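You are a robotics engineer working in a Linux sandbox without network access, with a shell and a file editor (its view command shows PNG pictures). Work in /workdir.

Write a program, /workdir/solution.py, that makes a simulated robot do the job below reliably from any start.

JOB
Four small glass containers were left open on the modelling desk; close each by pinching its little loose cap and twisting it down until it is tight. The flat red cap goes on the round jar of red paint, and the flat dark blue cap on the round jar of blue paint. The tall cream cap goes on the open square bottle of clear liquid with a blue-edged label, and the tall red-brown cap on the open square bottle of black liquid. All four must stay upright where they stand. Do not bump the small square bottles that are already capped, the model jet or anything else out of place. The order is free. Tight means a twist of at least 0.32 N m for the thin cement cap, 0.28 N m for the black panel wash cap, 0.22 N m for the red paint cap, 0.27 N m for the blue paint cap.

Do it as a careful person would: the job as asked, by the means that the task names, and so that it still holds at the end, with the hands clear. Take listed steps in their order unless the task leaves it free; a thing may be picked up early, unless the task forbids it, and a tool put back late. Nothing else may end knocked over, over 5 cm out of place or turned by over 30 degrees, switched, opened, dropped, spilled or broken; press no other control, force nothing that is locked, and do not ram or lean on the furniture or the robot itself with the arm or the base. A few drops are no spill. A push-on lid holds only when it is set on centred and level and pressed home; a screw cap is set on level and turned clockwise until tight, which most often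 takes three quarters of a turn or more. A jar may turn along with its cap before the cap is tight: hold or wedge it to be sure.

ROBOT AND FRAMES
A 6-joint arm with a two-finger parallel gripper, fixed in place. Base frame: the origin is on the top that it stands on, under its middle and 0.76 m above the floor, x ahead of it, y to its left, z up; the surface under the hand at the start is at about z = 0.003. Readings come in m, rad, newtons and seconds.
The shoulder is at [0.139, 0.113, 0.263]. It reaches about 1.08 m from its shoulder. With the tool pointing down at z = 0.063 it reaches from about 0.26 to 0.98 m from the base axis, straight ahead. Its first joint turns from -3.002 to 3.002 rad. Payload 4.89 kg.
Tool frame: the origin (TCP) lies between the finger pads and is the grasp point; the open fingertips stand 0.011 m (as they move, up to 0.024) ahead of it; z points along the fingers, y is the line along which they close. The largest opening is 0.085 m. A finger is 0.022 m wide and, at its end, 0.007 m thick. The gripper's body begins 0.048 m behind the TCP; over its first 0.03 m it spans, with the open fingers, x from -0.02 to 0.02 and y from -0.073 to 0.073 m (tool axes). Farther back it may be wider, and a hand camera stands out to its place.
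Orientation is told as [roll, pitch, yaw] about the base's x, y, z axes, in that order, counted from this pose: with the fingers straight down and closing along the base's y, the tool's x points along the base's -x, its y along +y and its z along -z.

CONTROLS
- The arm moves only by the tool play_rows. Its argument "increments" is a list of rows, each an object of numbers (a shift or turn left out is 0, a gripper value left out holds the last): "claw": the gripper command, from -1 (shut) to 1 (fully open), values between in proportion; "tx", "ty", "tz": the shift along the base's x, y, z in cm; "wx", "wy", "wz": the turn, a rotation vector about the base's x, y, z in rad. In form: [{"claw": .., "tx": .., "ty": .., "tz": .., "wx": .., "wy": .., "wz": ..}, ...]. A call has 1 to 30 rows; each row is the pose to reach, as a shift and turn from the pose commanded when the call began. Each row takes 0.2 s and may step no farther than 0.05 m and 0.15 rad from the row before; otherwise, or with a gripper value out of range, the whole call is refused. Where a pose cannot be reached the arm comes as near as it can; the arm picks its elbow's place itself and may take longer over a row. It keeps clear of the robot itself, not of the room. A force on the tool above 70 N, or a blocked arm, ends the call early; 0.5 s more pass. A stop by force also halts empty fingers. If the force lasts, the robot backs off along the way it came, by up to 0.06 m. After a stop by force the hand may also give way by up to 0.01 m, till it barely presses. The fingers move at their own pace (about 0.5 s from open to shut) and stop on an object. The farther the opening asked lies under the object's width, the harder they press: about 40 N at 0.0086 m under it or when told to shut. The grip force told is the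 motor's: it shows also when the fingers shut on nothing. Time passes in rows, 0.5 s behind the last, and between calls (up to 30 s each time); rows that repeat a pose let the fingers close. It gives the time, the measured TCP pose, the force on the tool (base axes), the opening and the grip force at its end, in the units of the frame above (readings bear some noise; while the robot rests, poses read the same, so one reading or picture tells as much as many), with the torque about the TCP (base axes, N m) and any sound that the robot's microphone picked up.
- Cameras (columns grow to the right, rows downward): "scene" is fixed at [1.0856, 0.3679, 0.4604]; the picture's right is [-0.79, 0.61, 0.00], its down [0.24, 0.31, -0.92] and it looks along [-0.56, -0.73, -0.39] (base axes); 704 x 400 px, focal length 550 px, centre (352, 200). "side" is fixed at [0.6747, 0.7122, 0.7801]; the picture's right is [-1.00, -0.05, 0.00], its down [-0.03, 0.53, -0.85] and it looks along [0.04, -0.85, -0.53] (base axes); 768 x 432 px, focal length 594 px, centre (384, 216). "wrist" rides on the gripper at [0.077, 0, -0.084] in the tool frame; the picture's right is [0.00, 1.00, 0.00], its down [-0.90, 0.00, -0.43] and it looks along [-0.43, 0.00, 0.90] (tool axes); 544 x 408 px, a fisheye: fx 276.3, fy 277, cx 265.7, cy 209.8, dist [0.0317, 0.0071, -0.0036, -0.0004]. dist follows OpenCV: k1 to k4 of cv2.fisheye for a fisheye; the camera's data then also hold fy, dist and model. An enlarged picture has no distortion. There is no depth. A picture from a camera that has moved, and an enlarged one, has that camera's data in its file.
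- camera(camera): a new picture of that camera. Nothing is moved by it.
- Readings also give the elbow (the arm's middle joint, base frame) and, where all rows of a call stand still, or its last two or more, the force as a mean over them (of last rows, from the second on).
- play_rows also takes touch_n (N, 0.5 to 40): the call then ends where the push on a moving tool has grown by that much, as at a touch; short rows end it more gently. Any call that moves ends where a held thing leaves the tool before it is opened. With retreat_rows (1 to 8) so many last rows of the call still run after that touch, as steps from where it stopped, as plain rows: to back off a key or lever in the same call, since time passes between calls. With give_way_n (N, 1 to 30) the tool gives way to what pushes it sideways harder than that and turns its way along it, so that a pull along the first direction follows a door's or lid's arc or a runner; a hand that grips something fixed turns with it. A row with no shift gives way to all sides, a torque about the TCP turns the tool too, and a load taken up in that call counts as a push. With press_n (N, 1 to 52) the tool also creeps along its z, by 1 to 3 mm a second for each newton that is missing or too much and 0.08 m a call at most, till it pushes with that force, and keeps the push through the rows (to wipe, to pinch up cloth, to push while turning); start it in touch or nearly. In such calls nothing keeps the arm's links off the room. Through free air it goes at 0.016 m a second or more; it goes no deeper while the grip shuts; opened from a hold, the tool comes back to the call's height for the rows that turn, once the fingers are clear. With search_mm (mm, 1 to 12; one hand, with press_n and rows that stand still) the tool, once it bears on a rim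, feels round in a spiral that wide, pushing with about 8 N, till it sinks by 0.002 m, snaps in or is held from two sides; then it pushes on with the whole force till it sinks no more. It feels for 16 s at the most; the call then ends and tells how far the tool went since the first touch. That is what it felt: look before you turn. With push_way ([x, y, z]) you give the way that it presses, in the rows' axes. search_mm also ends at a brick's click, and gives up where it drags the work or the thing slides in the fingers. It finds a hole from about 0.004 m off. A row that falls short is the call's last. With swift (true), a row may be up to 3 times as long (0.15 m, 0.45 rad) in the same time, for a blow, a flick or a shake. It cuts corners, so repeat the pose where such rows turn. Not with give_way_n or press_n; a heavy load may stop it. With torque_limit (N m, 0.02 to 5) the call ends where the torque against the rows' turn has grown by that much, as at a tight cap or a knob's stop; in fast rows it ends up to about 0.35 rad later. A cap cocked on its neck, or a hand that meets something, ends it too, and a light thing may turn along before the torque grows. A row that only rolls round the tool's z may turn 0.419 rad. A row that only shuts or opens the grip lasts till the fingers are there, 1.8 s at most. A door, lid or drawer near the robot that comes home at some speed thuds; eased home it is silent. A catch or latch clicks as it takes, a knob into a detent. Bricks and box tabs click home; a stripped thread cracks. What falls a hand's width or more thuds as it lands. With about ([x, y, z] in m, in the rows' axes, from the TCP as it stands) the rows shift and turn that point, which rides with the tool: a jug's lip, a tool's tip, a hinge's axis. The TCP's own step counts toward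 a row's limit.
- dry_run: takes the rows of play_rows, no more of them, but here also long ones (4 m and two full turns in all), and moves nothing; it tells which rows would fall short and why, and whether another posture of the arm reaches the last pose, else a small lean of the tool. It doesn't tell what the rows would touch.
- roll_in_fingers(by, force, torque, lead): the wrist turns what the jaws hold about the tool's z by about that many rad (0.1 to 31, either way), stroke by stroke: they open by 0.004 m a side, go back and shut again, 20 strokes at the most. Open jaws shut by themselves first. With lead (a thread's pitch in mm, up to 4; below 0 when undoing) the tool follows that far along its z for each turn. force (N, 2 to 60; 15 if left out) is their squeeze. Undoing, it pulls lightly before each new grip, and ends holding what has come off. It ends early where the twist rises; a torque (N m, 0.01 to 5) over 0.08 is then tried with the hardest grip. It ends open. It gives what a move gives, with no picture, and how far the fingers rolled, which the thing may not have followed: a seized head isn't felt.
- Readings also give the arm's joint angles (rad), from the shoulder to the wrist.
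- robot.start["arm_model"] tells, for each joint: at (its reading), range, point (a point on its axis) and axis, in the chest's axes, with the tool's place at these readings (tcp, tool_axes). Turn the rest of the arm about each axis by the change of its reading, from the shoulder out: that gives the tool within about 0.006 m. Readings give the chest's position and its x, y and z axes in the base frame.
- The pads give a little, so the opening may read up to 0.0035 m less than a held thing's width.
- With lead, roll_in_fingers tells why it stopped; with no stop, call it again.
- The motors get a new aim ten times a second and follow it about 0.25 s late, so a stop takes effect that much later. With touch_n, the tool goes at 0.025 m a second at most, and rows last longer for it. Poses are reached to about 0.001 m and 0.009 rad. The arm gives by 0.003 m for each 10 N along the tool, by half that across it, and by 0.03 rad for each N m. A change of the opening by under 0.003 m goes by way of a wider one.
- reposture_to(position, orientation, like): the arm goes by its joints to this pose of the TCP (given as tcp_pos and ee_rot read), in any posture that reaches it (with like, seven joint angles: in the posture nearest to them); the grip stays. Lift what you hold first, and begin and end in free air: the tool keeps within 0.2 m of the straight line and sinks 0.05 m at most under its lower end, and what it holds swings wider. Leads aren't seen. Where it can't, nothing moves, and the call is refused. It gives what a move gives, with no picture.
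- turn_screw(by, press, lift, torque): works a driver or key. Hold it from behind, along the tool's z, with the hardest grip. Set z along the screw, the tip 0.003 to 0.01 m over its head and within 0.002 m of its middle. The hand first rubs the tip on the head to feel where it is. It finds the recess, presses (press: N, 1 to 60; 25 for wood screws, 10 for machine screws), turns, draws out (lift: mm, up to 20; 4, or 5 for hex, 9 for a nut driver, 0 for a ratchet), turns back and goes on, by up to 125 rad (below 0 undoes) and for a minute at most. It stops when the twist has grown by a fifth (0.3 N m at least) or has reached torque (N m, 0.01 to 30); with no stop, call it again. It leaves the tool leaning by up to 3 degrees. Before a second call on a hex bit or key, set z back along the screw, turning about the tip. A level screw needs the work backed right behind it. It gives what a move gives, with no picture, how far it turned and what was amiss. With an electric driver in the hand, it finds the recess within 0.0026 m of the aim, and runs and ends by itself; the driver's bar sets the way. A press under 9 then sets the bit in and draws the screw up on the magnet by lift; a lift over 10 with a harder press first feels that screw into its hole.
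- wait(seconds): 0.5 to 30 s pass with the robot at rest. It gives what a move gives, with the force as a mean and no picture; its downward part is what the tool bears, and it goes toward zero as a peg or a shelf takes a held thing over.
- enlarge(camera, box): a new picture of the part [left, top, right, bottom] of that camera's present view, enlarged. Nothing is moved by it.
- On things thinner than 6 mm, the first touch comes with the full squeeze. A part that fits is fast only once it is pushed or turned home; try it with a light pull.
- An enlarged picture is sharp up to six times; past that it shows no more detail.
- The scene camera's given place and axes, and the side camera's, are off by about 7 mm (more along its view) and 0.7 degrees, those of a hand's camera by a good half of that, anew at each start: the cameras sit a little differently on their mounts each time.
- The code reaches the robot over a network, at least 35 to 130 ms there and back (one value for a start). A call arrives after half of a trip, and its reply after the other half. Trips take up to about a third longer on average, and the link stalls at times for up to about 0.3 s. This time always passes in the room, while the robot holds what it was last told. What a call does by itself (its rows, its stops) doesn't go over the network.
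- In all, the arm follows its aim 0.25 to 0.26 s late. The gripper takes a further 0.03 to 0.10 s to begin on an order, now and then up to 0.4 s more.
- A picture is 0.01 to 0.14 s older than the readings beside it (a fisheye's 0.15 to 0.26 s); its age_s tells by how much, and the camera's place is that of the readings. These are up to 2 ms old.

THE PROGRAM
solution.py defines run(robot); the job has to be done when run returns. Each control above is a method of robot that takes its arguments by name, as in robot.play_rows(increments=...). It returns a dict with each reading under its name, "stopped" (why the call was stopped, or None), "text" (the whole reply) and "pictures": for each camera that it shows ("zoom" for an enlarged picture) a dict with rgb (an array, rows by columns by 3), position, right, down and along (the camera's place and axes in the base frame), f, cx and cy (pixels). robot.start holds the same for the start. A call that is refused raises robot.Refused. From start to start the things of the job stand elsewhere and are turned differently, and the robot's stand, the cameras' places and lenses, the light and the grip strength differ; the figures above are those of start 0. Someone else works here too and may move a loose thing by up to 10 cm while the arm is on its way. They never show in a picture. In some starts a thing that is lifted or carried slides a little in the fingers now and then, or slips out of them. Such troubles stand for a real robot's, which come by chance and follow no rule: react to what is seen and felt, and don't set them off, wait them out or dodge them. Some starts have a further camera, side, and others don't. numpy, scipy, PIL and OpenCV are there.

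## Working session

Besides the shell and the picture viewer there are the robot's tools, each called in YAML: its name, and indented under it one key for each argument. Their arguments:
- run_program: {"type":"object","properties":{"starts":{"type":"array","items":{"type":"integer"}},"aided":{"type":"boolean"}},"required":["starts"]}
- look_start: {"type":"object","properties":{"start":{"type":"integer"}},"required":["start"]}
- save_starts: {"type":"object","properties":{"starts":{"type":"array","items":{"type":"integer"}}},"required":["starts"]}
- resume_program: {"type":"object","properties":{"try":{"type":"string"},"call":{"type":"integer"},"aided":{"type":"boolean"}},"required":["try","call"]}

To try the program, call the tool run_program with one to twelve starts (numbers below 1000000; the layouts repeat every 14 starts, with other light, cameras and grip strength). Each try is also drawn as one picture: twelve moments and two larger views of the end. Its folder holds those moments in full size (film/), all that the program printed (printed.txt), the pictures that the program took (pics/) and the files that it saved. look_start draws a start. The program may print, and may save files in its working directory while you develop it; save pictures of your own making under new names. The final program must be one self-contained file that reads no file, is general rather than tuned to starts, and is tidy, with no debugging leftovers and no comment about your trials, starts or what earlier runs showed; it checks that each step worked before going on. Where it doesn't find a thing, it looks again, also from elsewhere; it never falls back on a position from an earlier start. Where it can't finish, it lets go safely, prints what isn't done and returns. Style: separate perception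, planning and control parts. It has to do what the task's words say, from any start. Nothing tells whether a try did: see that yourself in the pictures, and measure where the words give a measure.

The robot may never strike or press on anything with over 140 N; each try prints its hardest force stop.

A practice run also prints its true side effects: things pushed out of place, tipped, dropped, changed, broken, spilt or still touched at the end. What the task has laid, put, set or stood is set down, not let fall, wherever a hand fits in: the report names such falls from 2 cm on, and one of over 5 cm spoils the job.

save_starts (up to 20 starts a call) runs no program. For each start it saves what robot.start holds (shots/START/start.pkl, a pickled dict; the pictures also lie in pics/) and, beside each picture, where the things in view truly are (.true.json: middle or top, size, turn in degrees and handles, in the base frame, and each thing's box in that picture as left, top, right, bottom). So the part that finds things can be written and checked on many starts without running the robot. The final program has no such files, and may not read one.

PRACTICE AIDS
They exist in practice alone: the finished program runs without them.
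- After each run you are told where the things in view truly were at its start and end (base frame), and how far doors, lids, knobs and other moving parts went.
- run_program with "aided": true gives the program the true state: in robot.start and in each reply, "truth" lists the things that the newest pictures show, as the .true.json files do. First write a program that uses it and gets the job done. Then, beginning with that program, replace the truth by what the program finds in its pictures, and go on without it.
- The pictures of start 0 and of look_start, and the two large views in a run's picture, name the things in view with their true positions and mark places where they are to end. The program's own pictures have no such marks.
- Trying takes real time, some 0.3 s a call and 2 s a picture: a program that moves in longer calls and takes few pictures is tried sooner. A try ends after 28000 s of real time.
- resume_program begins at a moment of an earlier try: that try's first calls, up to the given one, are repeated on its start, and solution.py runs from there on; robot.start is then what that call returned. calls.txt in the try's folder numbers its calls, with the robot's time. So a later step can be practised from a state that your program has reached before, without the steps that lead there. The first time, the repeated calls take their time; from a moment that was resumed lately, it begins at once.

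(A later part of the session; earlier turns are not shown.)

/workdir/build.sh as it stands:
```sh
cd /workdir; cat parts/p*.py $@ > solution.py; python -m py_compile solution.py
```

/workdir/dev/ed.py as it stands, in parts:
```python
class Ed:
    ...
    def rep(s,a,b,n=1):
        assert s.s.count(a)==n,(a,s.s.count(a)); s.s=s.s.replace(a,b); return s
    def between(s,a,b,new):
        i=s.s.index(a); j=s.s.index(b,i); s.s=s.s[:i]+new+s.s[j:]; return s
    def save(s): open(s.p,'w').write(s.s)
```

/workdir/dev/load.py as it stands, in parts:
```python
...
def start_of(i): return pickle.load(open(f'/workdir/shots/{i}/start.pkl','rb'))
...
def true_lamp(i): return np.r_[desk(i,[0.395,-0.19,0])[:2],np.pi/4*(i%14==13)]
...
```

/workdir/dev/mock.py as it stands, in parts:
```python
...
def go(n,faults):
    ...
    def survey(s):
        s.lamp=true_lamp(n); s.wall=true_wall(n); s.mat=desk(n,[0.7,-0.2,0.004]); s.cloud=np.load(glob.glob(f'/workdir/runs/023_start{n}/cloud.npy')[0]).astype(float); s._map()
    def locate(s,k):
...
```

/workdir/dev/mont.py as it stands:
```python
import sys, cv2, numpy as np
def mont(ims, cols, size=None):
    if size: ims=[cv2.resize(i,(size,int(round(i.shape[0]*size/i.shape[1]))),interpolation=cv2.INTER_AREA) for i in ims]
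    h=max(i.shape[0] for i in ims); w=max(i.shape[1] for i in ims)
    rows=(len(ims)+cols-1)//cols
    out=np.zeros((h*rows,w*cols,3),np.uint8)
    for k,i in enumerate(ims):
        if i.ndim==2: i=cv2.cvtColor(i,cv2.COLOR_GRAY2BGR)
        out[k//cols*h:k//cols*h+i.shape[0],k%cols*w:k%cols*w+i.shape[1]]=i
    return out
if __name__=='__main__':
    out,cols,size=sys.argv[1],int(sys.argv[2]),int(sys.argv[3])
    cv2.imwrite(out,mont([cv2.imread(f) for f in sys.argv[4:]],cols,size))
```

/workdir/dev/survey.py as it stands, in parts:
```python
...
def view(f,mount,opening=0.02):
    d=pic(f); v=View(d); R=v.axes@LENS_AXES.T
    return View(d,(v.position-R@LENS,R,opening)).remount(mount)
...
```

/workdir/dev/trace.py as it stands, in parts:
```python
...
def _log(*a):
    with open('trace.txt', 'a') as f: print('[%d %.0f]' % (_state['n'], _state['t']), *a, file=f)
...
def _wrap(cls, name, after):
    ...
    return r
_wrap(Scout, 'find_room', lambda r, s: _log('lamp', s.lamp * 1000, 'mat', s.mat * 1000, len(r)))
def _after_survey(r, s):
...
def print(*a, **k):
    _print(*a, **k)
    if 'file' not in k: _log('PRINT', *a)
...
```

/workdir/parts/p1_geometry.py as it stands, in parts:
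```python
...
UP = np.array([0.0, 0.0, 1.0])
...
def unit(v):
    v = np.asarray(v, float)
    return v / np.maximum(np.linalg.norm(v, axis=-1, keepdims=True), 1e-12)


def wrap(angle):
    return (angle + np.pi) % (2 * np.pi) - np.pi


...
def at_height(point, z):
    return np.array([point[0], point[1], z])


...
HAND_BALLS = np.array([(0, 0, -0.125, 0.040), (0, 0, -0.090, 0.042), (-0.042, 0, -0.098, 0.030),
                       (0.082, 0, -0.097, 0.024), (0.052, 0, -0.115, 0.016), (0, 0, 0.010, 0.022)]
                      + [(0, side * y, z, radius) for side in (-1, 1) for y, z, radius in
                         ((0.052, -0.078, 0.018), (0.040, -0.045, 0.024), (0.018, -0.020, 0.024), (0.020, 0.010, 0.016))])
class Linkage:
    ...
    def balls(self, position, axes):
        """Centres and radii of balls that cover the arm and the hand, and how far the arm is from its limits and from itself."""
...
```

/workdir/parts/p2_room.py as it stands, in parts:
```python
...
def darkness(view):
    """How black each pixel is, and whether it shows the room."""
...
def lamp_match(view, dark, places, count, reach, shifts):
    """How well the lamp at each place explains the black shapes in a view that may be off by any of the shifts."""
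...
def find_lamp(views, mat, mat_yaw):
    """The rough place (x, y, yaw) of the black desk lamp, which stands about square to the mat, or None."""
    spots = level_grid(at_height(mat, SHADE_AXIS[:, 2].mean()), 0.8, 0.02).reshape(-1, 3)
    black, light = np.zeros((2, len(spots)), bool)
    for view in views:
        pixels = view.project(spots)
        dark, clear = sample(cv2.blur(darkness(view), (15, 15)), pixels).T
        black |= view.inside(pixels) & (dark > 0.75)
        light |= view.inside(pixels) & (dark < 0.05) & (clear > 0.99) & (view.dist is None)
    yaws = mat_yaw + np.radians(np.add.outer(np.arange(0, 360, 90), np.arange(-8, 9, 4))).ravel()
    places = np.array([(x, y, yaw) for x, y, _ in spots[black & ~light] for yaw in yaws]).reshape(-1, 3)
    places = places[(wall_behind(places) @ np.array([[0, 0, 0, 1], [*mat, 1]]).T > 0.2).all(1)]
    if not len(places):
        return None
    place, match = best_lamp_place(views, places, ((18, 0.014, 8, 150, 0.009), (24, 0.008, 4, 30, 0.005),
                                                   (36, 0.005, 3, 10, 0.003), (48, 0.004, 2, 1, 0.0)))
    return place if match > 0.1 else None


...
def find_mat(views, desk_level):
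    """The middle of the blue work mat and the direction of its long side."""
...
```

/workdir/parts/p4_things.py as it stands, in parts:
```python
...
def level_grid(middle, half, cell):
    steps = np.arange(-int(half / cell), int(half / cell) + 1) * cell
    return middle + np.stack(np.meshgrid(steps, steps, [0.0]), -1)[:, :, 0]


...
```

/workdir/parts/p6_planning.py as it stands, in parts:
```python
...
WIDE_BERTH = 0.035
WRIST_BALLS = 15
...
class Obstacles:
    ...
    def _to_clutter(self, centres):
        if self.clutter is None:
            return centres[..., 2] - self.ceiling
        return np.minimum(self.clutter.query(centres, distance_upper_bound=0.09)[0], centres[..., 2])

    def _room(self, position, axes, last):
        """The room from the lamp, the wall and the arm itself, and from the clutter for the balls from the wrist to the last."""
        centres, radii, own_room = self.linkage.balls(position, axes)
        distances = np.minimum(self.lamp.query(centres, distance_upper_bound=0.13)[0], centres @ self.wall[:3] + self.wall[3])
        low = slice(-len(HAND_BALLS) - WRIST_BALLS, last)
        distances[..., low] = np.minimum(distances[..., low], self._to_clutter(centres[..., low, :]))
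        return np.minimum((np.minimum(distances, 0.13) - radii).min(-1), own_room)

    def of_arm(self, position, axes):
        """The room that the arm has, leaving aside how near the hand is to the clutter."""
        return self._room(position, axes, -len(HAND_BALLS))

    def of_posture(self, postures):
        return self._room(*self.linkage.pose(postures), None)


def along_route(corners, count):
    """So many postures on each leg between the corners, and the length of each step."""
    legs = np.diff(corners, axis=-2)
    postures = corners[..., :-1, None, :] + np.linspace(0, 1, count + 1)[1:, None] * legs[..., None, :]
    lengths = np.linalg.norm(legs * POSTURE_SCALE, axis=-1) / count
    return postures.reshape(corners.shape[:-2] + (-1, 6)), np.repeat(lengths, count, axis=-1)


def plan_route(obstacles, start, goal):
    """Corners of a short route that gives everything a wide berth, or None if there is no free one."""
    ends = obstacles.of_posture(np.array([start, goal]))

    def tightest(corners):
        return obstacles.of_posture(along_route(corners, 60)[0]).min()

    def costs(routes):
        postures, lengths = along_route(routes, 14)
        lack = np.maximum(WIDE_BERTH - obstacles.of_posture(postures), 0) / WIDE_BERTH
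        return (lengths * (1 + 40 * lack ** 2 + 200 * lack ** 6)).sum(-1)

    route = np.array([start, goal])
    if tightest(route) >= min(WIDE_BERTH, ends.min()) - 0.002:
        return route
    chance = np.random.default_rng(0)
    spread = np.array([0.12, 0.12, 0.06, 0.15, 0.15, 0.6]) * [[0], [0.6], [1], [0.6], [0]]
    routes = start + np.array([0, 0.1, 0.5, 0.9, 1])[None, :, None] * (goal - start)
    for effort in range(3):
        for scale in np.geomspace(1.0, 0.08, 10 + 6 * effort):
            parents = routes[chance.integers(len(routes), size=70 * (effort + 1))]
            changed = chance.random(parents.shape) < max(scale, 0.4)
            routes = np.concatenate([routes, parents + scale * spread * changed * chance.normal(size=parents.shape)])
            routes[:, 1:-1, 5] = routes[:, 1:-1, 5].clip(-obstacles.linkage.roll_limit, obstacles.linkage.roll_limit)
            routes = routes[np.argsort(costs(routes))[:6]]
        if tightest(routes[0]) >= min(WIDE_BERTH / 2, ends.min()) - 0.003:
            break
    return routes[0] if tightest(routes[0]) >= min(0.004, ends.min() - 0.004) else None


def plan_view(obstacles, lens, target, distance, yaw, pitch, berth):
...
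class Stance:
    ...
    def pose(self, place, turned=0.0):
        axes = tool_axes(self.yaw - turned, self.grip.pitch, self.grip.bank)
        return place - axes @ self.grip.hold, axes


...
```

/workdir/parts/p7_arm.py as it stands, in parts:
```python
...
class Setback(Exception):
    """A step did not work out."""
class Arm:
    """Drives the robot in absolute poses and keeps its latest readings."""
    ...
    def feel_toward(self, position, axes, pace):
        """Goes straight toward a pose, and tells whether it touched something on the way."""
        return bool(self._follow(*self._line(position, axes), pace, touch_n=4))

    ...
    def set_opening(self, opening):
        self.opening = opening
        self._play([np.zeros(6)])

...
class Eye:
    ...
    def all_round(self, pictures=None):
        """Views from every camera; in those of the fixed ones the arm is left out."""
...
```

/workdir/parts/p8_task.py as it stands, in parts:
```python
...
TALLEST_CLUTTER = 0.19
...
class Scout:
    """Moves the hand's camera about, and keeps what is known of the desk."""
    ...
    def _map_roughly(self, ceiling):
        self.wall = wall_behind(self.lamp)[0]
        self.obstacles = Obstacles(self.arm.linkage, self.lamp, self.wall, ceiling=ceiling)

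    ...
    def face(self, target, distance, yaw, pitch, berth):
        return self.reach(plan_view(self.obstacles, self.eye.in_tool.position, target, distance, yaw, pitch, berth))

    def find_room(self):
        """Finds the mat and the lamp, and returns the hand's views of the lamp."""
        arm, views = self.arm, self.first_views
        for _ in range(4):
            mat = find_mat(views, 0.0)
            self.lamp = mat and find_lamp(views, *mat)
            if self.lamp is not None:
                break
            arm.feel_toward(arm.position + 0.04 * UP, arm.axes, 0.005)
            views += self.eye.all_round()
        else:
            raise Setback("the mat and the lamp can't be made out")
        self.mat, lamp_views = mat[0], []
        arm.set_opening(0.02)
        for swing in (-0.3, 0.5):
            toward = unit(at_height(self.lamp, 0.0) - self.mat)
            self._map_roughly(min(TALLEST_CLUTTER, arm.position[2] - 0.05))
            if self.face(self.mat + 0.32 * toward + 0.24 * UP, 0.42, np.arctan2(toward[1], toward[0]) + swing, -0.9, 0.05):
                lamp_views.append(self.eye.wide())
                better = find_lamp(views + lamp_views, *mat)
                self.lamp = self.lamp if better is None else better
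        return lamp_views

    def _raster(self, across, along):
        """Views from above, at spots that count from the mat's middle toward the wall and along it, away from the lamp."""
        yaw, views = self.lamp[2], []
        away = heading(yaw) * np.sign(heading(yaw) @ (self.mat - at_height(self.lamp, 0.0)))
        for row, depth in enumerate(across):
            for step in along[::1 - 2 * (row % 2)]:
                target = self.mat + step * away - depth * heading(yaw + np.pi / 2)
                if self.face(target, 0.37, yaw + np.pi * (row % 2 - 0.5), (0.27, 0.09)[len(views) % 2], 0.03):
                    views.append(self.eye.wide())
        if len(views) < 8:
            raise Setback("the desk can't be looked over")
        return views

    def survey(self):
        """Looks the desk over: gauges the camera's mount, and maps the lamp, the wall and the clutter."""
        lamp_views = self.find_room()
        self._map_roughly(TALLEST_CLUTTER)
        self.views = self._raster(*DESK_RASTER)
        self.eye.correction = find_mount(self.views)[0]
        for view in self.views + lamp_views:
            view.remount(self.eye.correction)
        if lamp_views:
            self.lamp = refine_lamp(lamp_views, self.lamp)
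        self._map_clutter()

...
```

View /workdir/tmp/a.png

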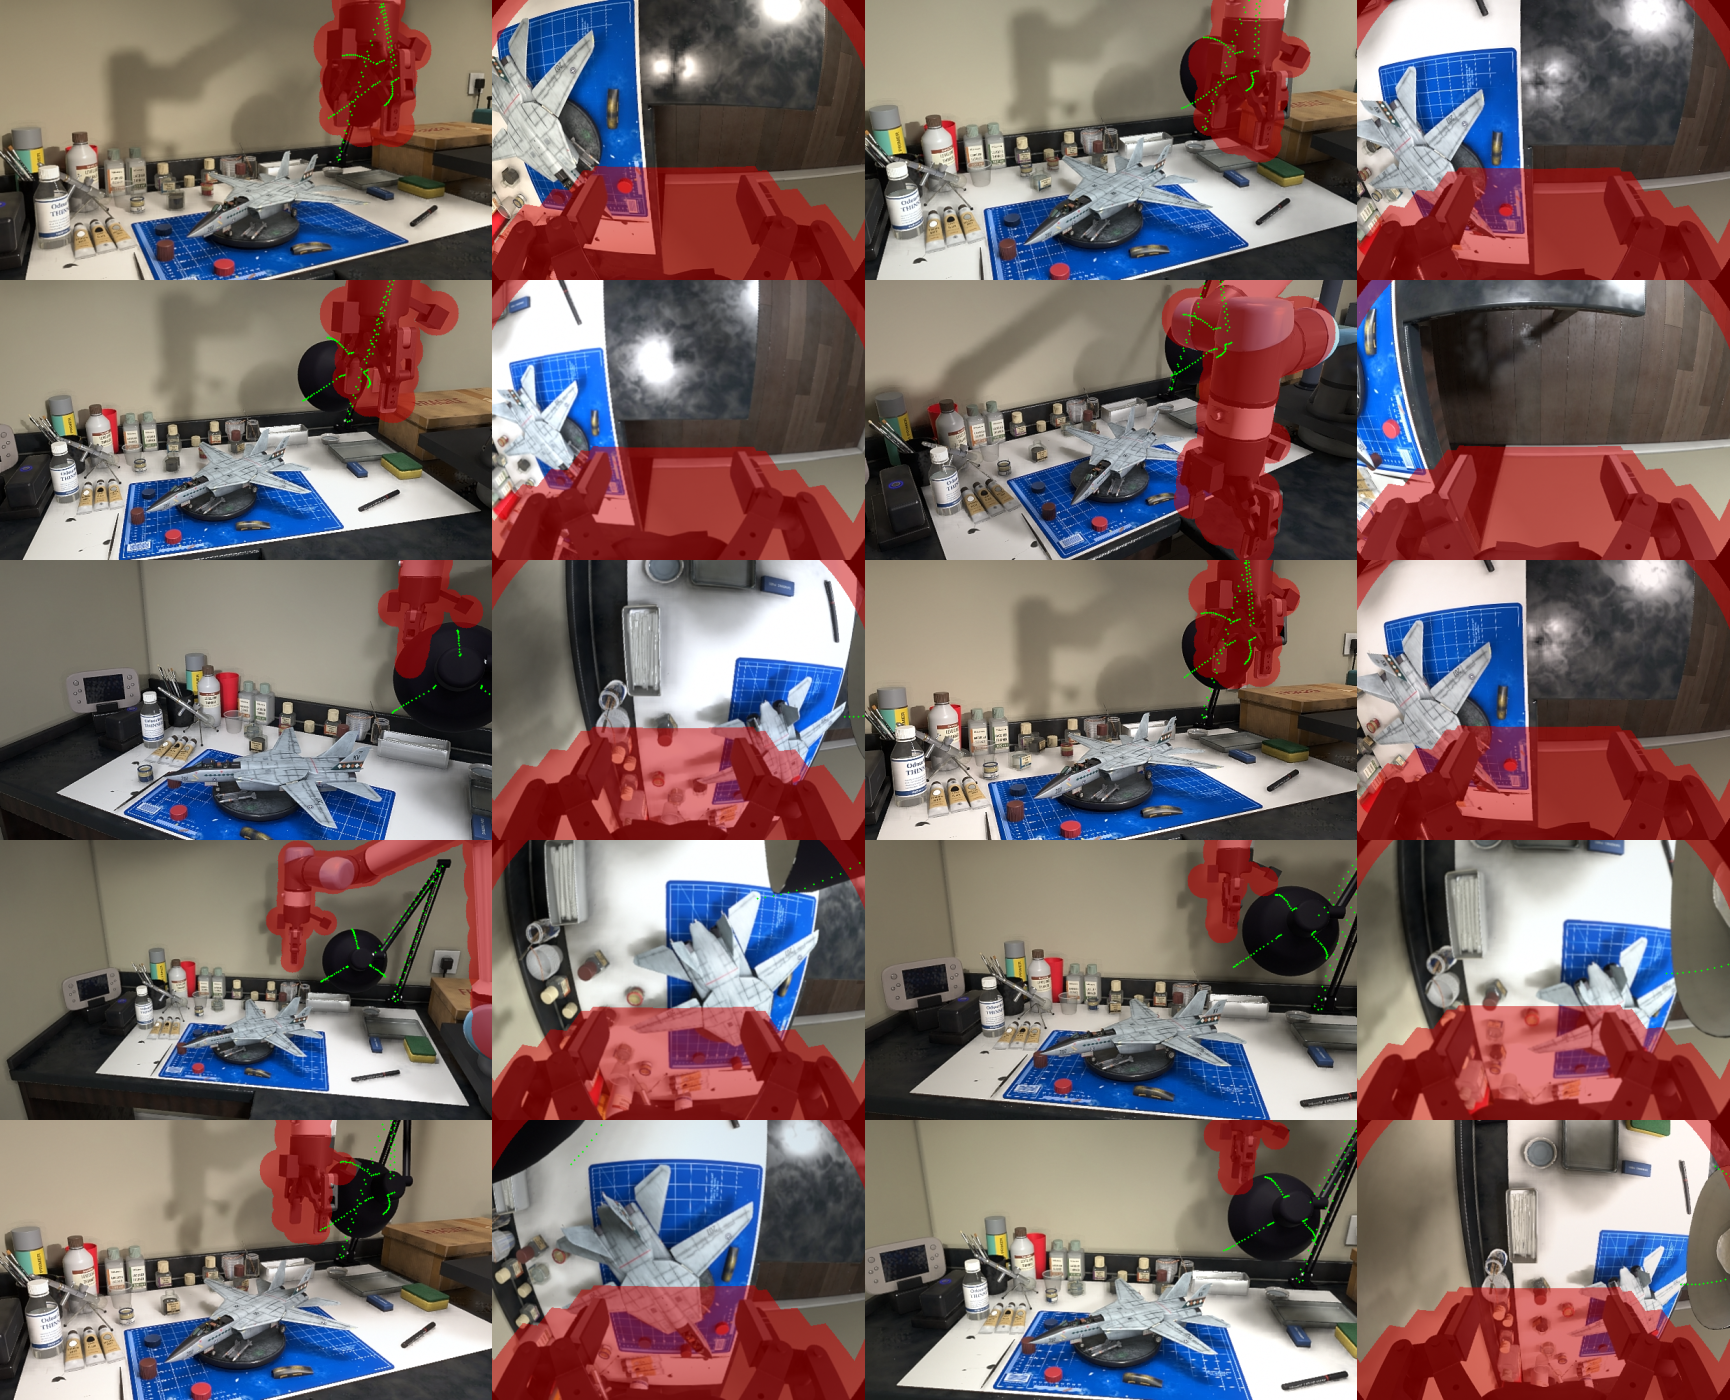

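```bash
cd /workdir && cat dev/ed.py && cp -r parts old/parts_ctx7 && python - <<'EOF'
import sys; sys.path.insert(0,'dev')
from ed import Ed
e=Ed('parts/p6_planning.py')
e.rep('''    def _room(self, position, axes, last):
        """The room from the lamp, the wall and the arm itself, and from the clutter for the balls from the wrist to the last."""
        centres, radii, own_room = self.linkage.balls(position, axes)
        distances = np.minimum(self.lamp.query(centres, distance_upper_bound=0.13)[0], centres @ self.wall[:3] + self.wall[3])
        low = slice(-len(HAND_BALLS) - WRIST_BALLS, last)
        distances[..., low] = np.minimum(distances[..., low], self._to_clutter(centres[..., low, :]))
        return np.minimum((np.minimum(distances, 0.13) - radii).min(-1), own_room)

    def of_arm(self, position, axes):
        """The room that the arm has, leaving aside how near the hand is to the clutter."""
        return self._room(position, axes, -len(HAND_BALLS))

    def of_posture(self, postures):
        return self._room(*self.linkage.pose(postures), None)
''','''    def _rooms(self, position, axes, last):
        """The room from the lamp, the wall and the arm itself, and from the clutter for the balls from the wrist to the last."""
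        centres, radii, own_room = self.linkage.balls(position, axes)
        low = slice(-len(HAND_BALLS) - WRIST_BALLS, last)
        lamp = np.minimum(self.lamp.query(centres, distance_upper_bound=0.13)[0], 0.13) - radii
        wall = centres @ self.wall[:3] + self.wall[3] - radii
        clutter = self._to_clutter(centres[..., low, :]) - radii[low]
        return np.stack([lamp.min(-1), wall.min(-1), own_room, clutter.min(-1)], -1)

    def of_arm(self, position, axes):
        """The room that the arm has, leaving aside how near the hand is to the clutter."""
        return self._rooms(position, axes, -len(HAND_BALLS)).min(-1)

    def rooms(self, postures):
        return self._rooms(*self.linkage.pose(postures), None)

    def of_posture(self, postures):
        return self.rooms(postures).min(-1)
''')
e.rep('''    ends = obstacles.of_posture(np.array([start, goal]))

    def tightest(corners):
        return obstacles.of_posture(along_route(corners, 60)[0]).min()

    def costs(routes):
        postures, lengths = along_route(routes, 14)
        lack = np.maximum(WIDE_BERTH - obstacles.of_posture(postures), 0) / WIDE_BERTH
        return (lengths * (1 + 40 * lack ** 2 + 200 * lack ** 6)).sum(-1)

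    route = np.array([start, goal])
    if tightest(route) >= min(WIDE_BERTH, ends.min()) - 0.002:
        return route
''','''    route = np.array([start, goal])
    ends = obstacles.rooms(route)

    def keeps(corners, least, most, gain):
        """Whether the room stays that of the ends, within these bounds; from a tighter end it has to grow at this rate."""
        postures, lengths = along_route(corners, 60)
        gone = np.cumsum(lengths)[:, None]
        grown = np.minimum(ends[0] + gain * gone, ends[1] + gain * (gone[-1] - gone))
        return (obstacles.rooms(postures) > np.minimum(ends.min(0).clip(least, most), grown) - 0.003).all()

    def costs(routes):
        postures, lengths = along_route(routes, 14)
        lack = np.maximum(WIDE_BERTH - obstacles.rooms(postures), 0) / WIDE_BERTH
        return (lengths * (1 + (40 * lack ** 2 + 200 * lack ** 6).sum(-1))).sum(-1)

    if keeps(route, WIDE_BERTH / 2, WIDE_BERTH, 0.3):
        return route
''')
e.rep('''        if tightest(routes[0]) >= min(WIDE_BERTH / 2, ends.min()) - 0.003:
            break
    return routes[0] if tightest(routes[0]) >= min(0.004, ends.min() - 0.004) else None
''','''        if keeps(routes[0], WIDE_BERTH / 2, WIDE_BERTH / 2, 0.15):
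            break
    return routes[0] if keeps(routes[0], -1.0, 0.007, 0.0 + 1.0) else None
''')
e.save()
EOF
grep -n "0.0 + 1.0" parts/p6_planning.py
```

```text
class Ed:
    def __init__(s,p): s.p='/workdir/'+p; s.s=open(s.p).read()
    def rep(s,a,b,n=1):
        assert s.s.count(a)==n,(a,s.s.count(a)); s.s=s.s.replace(a,b); return s
    def between(s,a,b,new):
        i=s.s.index(a); j=s.s.index(b,i); s.s=s.s[:i]+new+s.s[j:]; return s
    def save(s): open(s.p,'w').write(s.s)
87:    return routes[0] if keeps(routes[0], -1.0, 0.007, 0.0 + 1.0) else None
```

```bash
cd /workdir && sed -i 's/0.007, 0.0 + 1.0)/0.007, 0.0)/' parts/p6_planning.py && cat > dev/t37.py <<'EOF'
import sys; sys.path.insert(0,'/workdir/dev')
from load import *
np.set_printoptions(precision=2,suppress=True,linewidth=200)
_b=best_lamp_place
last={}
def best_lamp_place(*a):
    r=_b(*a); last['r']=r; return r
import load; load.best_lamp_place=best_lamp_place
for n in map(int,sys.argv[2:]):
    s=start_of(n)
    if sys.argv[1]=='noside': s['pictures'].pop('side')
    class R:
        start=s
        class Refused(Exception): pass
    arm=Arm(R); sc=Scout(arm); views=sc.first_views
    mat=find_mat(views,0.0); last.clear(); lamp=find_lamp(views,*mat)
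    if not last: print(n,'no places'); continue
    p,m=last['r']; err=p-true_lamp(n); err[2]=wrap(err[2])
    sh=level_grid(np.zeros(3),12.5,2)[...,:2].reshape(-1,2); sh=sh[np.linalg.norm(sh,axis=1)<13]
    per=lambda q: np.array([lamp_match(v,darkness(v),q[None],48,0.004,sh)[0] for v in views])
    print(n,(err*1000).round().astype(int).tolist(),'match %.2f'%m,per(p),'at truth',per(true_lamp(n)),list(s['pictures']) if n==1000 else '',flush=True)
EOF
(OMP_NUM_THREADS=1 python dev/t37.py noside $(seq 1000 1029) > tmp/t37a.txt 2>&1 &) ; OMP_NUM_THREADS=1 timeout 560 python dev/t37.py noside $(seq 1030 1059) > tmp/t37b.txt 2>&1; sleep 8; cat tmp/t37a.txt tmp/t37b.txt | cut -c1-115 | head -c 9000;  OMP_NUM_THREADS=1 python dev/t37.py all 1017 1059 1032 1048
```

```text
1000 [9, -1, 9] match 0.52 [ 0.55 -0.03] at truth [ 0.49 -0.04] ['scene', 'wrist']
1001 [11, 21, -18] match 0.61 [ 0.62 -0.01] at truth [ 0.54 -0.04] 
1002 [1, -2, 0] match 0.55 [0.48 0.07] at truth [0.47 0.06] 
1003 [-1, -4, 12] match 0.51 [0.34 0.16] at truth [0.33 0.12] 
1004 [16, 15, -15] match 0.01 [0.01 0.  ] at truth [0.01 0.  ] 
1005 [3, 14, -12] match 0.34 [0.31 0.03] at truth [0.28 0.01] 
1006 [9, 1, 9] match 0.57 [0.57 0.  ] at truth [0.57 0.  ] 
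1007 [-6, 17, -15] match 0.58 [0.58 0.  ] at truth [0.48 0.  ] 
1008 [1, 1, 5] match 0.49 [0.35 0.14] at truth [0.34 0.14] 
1009 [13, 10, -27] match 0.63 [0.62 0.01] at truth [ 0.55 -0.02] 
1010 [12, 14, 0] match 0.52 [0.52 0.  ] at truth [0.47 0.  ] 
1011 [1, 13, -6] match 0.51 [0.34 0.18] at truth [0.33 0.16] 
1012 [-1, 6, 36] match 0.08 [0.08 0.  ] at truth [0.06 0.  ] 
1013 [-2, -7, 0] match 0.35 [0.21 0.14] at truth [0.21 0.11] 
1014 [-44, -135, 9] match 0.48 [0.48 0.  ] at truth [ 0.42 -0.01] 
1015 [9, 6, 0] match 0.46 [0.42 0.04] at truth [0.43 0.  ] 
1016 [-449, -764, -1380] match 0.13 [0.13 0.  ] at truth [0.07 0.  ] 
1017 [-2, -4, 12] match 0.57 [ 0.58 -0.01] at truth [ 0.55 -0.01] 
1018 [524, 411, -2951] match 0.08 [0.08 0.  ] at truth [0.01 0.  ] 
1019 [17, 18, -18] match 0.60 [0.6 0. ] at truth [0.53 0.  ] 
1020 [5, 2, -12] match 0.24 [0.14 0.1 ] at truth [0.1  0.08] 
1021 [-5, 7, -6] match 0.56 [0.56 0.  ] at truth [0.55 0.  ] 
1022 [-1, 9, -12] match 0.15 [0.07 0.09] at truth [0.04 0.09] 
1023 [-86, -175, -34] match 0.27 [0.26 0.  ] at truth [ 0.11 -0.02] 
1024 [2, -1, -6] match 0.43 [0.33 0.1 ] at truth [0.3  0.08] 
1025 [-15, -31, 12] match 0.36 [0.36 0.  ] at truth [0.34 0.  ] 
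1026 [-1, -1, -12] match 0.30 [0.16 0.14] at truth [0.16 0.12] 
1027 [2, -4, 0] match 0.61 [0.35 0.27] at truth [0.32 0.27] 
1028 [12, 22, -24] match 0.44 [ 0.44 -0.  ] at truth [ 0.43 -0.02] 
1029 [-3, -6, -6] match 0.46 [0.37 0.09] at truth [0.29 0.09] 
1030 [11, 6, 27] match 0.34 [0.31 0.03] at truth [ 0.27 -0.  ] 
1031 [3, 0, 9] match 0.39 [0.37 0.02] at truth [0.37 0.02] 
1032 [-5, 7, 89] match 0.29 [0.14 0.15] at truth [0.06 0.16] 
1033 [210, 187, 3072] match 0.09 [0.09 0.  ] at truth [-0.  0.] 
1034 [0, 14, -6] match 0.57 [0.54 0.02] at truth [0.5  0.01] 
1035 [-7, 12, -6] match 0.53 [0.53 0.  ] at truth [0.54 0.  ] 
1036 [-2, -9, 0] match 0.46 [0.46 0.  ] at truth [0.44 0.  ] 
1037 [21, 21, 9] match 0.23 [ 0.26 -0.03] at truth [ 0.22 -0.04] 
1038 [5, 14, 15] match 0.43 [ 0.44 -0.01] at truth [ 0.4  -0.02] 
1039 [-20, 215, -116] match 0.08 [0.08 0.  ] at truth [-0.02  0.  ] 
1040 [2, -3, 9] match 0.39 [0.29 0.11] at truth [0.28 0.09] 
1041 [5, 47, 27] match 0.54 [ 0.55 -0.01] at truth [ 0.51 -0.02] 
1042 [4, 13, -15] match 0.29 [0.15 0.14] at truth [0.13 0.11] 
1043 [8, 7, -3] match 0.44 [0.44 0.  ] at truth [ 0.43 -0.  ] 
1044 [22, 17, 0] match 0.28 [0.19 0.1 ] at truth [0.14 0.07] 
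1045 [-3, 2, -6] match 0.59 [0.59 0.  ] at truth [0.58 0.  ] 
1046 [-2, 19, -6] match 0.46 [0.46 0.  ] at truth [0.36 0.  ] 
1047 [-98, -68, 18] match 0.34 [0.34 0.  ] at truth [-0.02  0.02] 
1048 [-2, -8, -61] match 0.17 [0.1  0.07] at truth [0.08 0.03] 
1049 [15, -6, 18] match 0.44 [0.44 0.  ] at truth [0.41 0.  ] 
1050 [0, 2, 0] match 0.34 [0.34 0.  ] at truth [0.31 0.  ] 
1051 [8, -5, 7] match 0.50 [0.5 0. ] at truth [0.43 0.  ] 
1052 [-3, 13, -9] match 0.52 [0.47 0.05] at truth [0.37 0.07] 
1053 [34, 29, -3] match 0.17 [0.17 0.  ] at truth [0.12 0.  ] 
1054 [6, 10, -21] match 0.30 [0.1 0.2] at truth [0.11 0.13] 
1055 [11, 16, -9] match 0.37 [0.37 0.  ] at truth [ 0.33 -0.01] 
1056 [-62, -111, -27] match 0.36 [0.35 0.01] at truth [ 0.31 -0.03] 
1057 [-9, -24, 4] match 0.45 [0.45 0.  ] at truth [0.4 0. ] 
1058 [11, 4, 0] match 0.40 [0.4 0. ] at truth [0.38 0.  ] 
1059 [19, 3, 6] match 0.38 [0.38 0.  ] at truth [0.34 0.  ] 
1017 [-34, -63, 12] match 0.58 [0.55 0.   0.02] at truth [ 0.55 -0.01  0.  ] 
1059 [-34, -47, 34] match 0.44 [0.35 0.   0.09] at truth [0.34 0.   0.05] 
1032 [-6, 3, 70] match 0.37 [0.13 0.17 0.07] at truth [0.06 0.16 0.06] 
1048 [-2, -8, -58] match 0.22 [0.1  0.07 0.05] at truth [0.08 0.03 0.06] 
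```

```bash
cd /workdir && python - <<'EOF'
import sys; sys.path.insert(0,'dev')
from ed import Ed
e=Ed('parts/p8_task.py')
e.between('    def find_room(self):','    def _raster(','''    def _sight_lamp(self):
        """Finds the mat and, roughly, the lamp; while they can't be made out, the hand rises out of the cameras' way."""
        for _ in range(5):
            mat = find_mat(self.first_views, 0.0)
            self.lamp = mat and find_lamp(self.first_views, *mat)
            if self.lamp is not None:
                return mat
            self.arm.feel_toward(self.arm.position + 0.04 * UP, self.arm.axes, 0.005)
            self.first_views = self.eye.all_round()
        raise Setback("the mat and the lamp can't be made out")

    def _view_lamp(self):
        """Looks at the lamp from two sides, again if it is not where it seemed, and returns the hand's views of it."""
        self.mat, mat_yaw = self._sight_lamp()
        self.arm.set_opening(0.02)
        views, lamp_views = self.first_views, []
        for swing in (-0.3, 0.5, -0.3, 0.5):
            toward, seemed = unit(at_height(self.lamp, 0.0) - self.mat), self.lamp
            self._map_roughly(min(TALLEST_CLUTTER, self.arm.position[2] - 0.05))
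            if len(lamp_views) < 2 and self.face(self.mat + 0.32 * toward + 0.24 * UP, 0.42,
                                                 np.arctan2(toward[1], toward[0]) + swing, -0.9, 0.05):
                latest = self.eye.all_round()
                better = find_lamp(views + latest, self.mat, mat_yaw)
                views, self.lamp = latest, seemed if better is None else better
                if np.linalg.norm((self.lamp - seemed)[:2]) < 0.2:
                    lamp_views += [view for view in latest if view.dist is not None]
        return lamp_views

''')
e.rep('lamp_views = self.find_room()','lamp_views = self._view_lamp()')
e.save()
e=Ed('parts/p2_room.py'); e.rep('if match > 0.1 else None','if match > 0.145 else None'); e.save()
e=Ed('dev/trace.py'); e.rep("_wrap(Scout, 'find_room',","_wrap(None, 'find_lamp', lambda r, v, *a: _log('find_lamp', len(v), None if r is None else r * 1000))\n_wrap(Scout, '_view_lamp',"); e.save()
EOF
cat > dev/noside.py <<'EOF'


_run2 = run
def run(robot):
    robot.start['pictures'].pop('side', None)
    _run2(robot)
EOF
cat dev/quit.py; cat dev/mock2.py; sh build.sh dev/trace.py
(OMP_NUM_THREADS=1 python dev/t34.py all $(seq 1000 1029) $(seq 0 19) > tmp/t34a.txt 2>&1 &) ; OMP_NUM_THREADS=1 timeout 560 python dev/t34.py all $(seq 1030 1059) $(seq 20 27) 102 105 > tmp/t34b.txt 2>&1; sleep 30; cat tmp/t34a.txt tmp/t34b.txt | awk '{s=$0; n=split($0,a,"true room start"); split(a[2],b," "); if (n<2 || b[3]<b[1]-3 && b[3]<25) print s}' | cut -c1-150 | head -c 9000; wc -l tmp/t34?.txt
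```

```text
_state['all'] = True
_c = Capper._screw_down
def _q(s): raise SystemExit
def _close_all(troubles):
    class Stop(Exception): pass
    def stop(s): raise Stop
    Capper._screw_down = stop
    try: _ca(troubles)
    except Stop: raise Setback('dev stop')
_ca = close_all; close_all = _close_all
# the traced solution.py itself on the mock robot
import sys,os; sys.path.insert(0,'/workdir/dev'); os.chdir('/workdir/tmp')
src=open('/workdir/dev/mock.py').read().replace("from load import *","from load import *\nexec(open('/workdir/solution.py').read())").replace("stopped=stop)","stopped=stop,text='')")
if os.path.exists('trace.txt'): os.remove('trace.txt')
exec(src)
1004 10 ['scene', 'wrist', 'side'] NO LAMP (array([ 0.68 , -0.155,  0.   ]), np.float64(3.141592653589793))
1017 9 3 lamp err [-34. -63.  12.] corners 2 true room start 5 min -2 step 0.010 0.0008 3s
  38 tmp/t34a.txt
  40 tmp/t34b.txt
  78 total
```

```bash
cd /workdir && sleep 45; cat tmp/t34a.txt tmp/t34b.txt | awk '{s=$0; n=split($0,a,"true room start"); split(a[2],b," "); if (n<2 || b[3]<b[1]-3 && b[3]<25) print s}' | cut -c1-150; wc -l tmp/t34?.txt; grep -h "^1044\|^1027\|^102 " tmp/t34?.txt
sed -i "s#glob.glob(f'/workdir/runs/023_start{n}/cloud.npy')\[0\]#[c for c in sorted(glob.glob('/workdir/runs/02[3-9]_start*/cloud.npy')) if int(c.split('start')[1].split('/')[0])%14==n%14][-1]#" dev/mock.py
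(for n in 0 1 2 3; do echo "== $n"; ( time OMP_NUM_THREADS=1 python dev/mock.py $n ) 2>&1 | grep -v "^$\|user\|sys"; done > tmp/m1.txt 2>&1 &) ; for n in 4 5 6; do echo "== $n"; ( time OMP_NUM_THREADS=1 python dev/mock.py $n ) 2>&1 | grep -v "^$\|user\|sys"; done > tmp/m2.txt 2>&1; cat tmp/m1.txt tmp/m2.txt | cut -c1-150 | head -c 5000
```

```text
1004 10 ['scene', 'wrist', 'side'] NO LAMP (array([ 0.68 , -0.155,  0.   ]), np.float64(3.141592653589793))
1017 9 3 lamp err [-34. -63.  12.] corners 2 true room start 5 min -2 step 0.010 0.0008 3s
  50 tmp/t34a.txt
  40 tmp/t34b.txt
  90 total
1027 5 3 lamp err [ 2. -4.  0.] corners 5 true room start 24 min 23 step 0.012 0.0013 8s
1044 8 3 lamp err [ 14.  12. -28.] corners 5 true room start -8 min -8 step 0.007 0.0011 8s
102 4 3 lamp err [-1. -1.  3.] corners 5 true room start 1 min 1 step 0.004 0.0011 6s
== 0
red paint jar: closed and tight
blue paint jar: closed and tight
black panel wash: closed and tight
thin cement: closed and tight
calls 317 tight [0.292, 0.292, 0.36, 0.4] held None z 0.284
real	1m53.487s
== 1
red paint jar: closed and tight
blue paint jar: closed and tight
black panel wash: closed and tight
thin cement: closed and tight
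calls 323 tight [0.292, 0.292, 0.36, 0.4] held None z 0.284
real	1m34.343s
== 2
red paint jar: closed and tight
blue paint jar: closed and tight
black panel wash: closed and tight
thin cement: closed and tight
calls 294 tight [0.292, 0.292, 0.36, 0.4] held None z 0.284
real	1m54.943s
== 3
red paint jar: closed and tight
blue paint jar: closed and tight
black panel wash: closed and tight
thin cement: closed and tight
calls 263 tight [0.292, 0.292, 0.36, 0.4] held None z 0.283
real	1m39.550s
== 4
red paint jar: closed and tight
blue paint jar: closed and tight
black panel wash: closed and tight
thin cement: closed and tight
calls 311 tight [0.292, 0.292, 0.36, 0.4] held None z 0.283
real	3m8.186s
== 5
red paint jar: closed and tight
blue paint jar: closed and tight
black panel wash: closed and tight
thin cement: closed and tight
calls 328 tight [0.292, 0.292, 0.36, 0.4] held None z 0.283
real	2m23.498s
== 6
red paint jar: closed and tight
blue paint jar: closed and tight
black panel wash: closed and tight
thin cement: closed and tight
calls 322 tight [0.292, 0.292, 0.36, 0.4] held None z 0.283
real	2m7.388s
```

```bash
cd /workdir && sh build.sh dev/trace.py && rm -rf runs/00*_start* runs/01[0-7]_start*
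```

```text
(no output)
```

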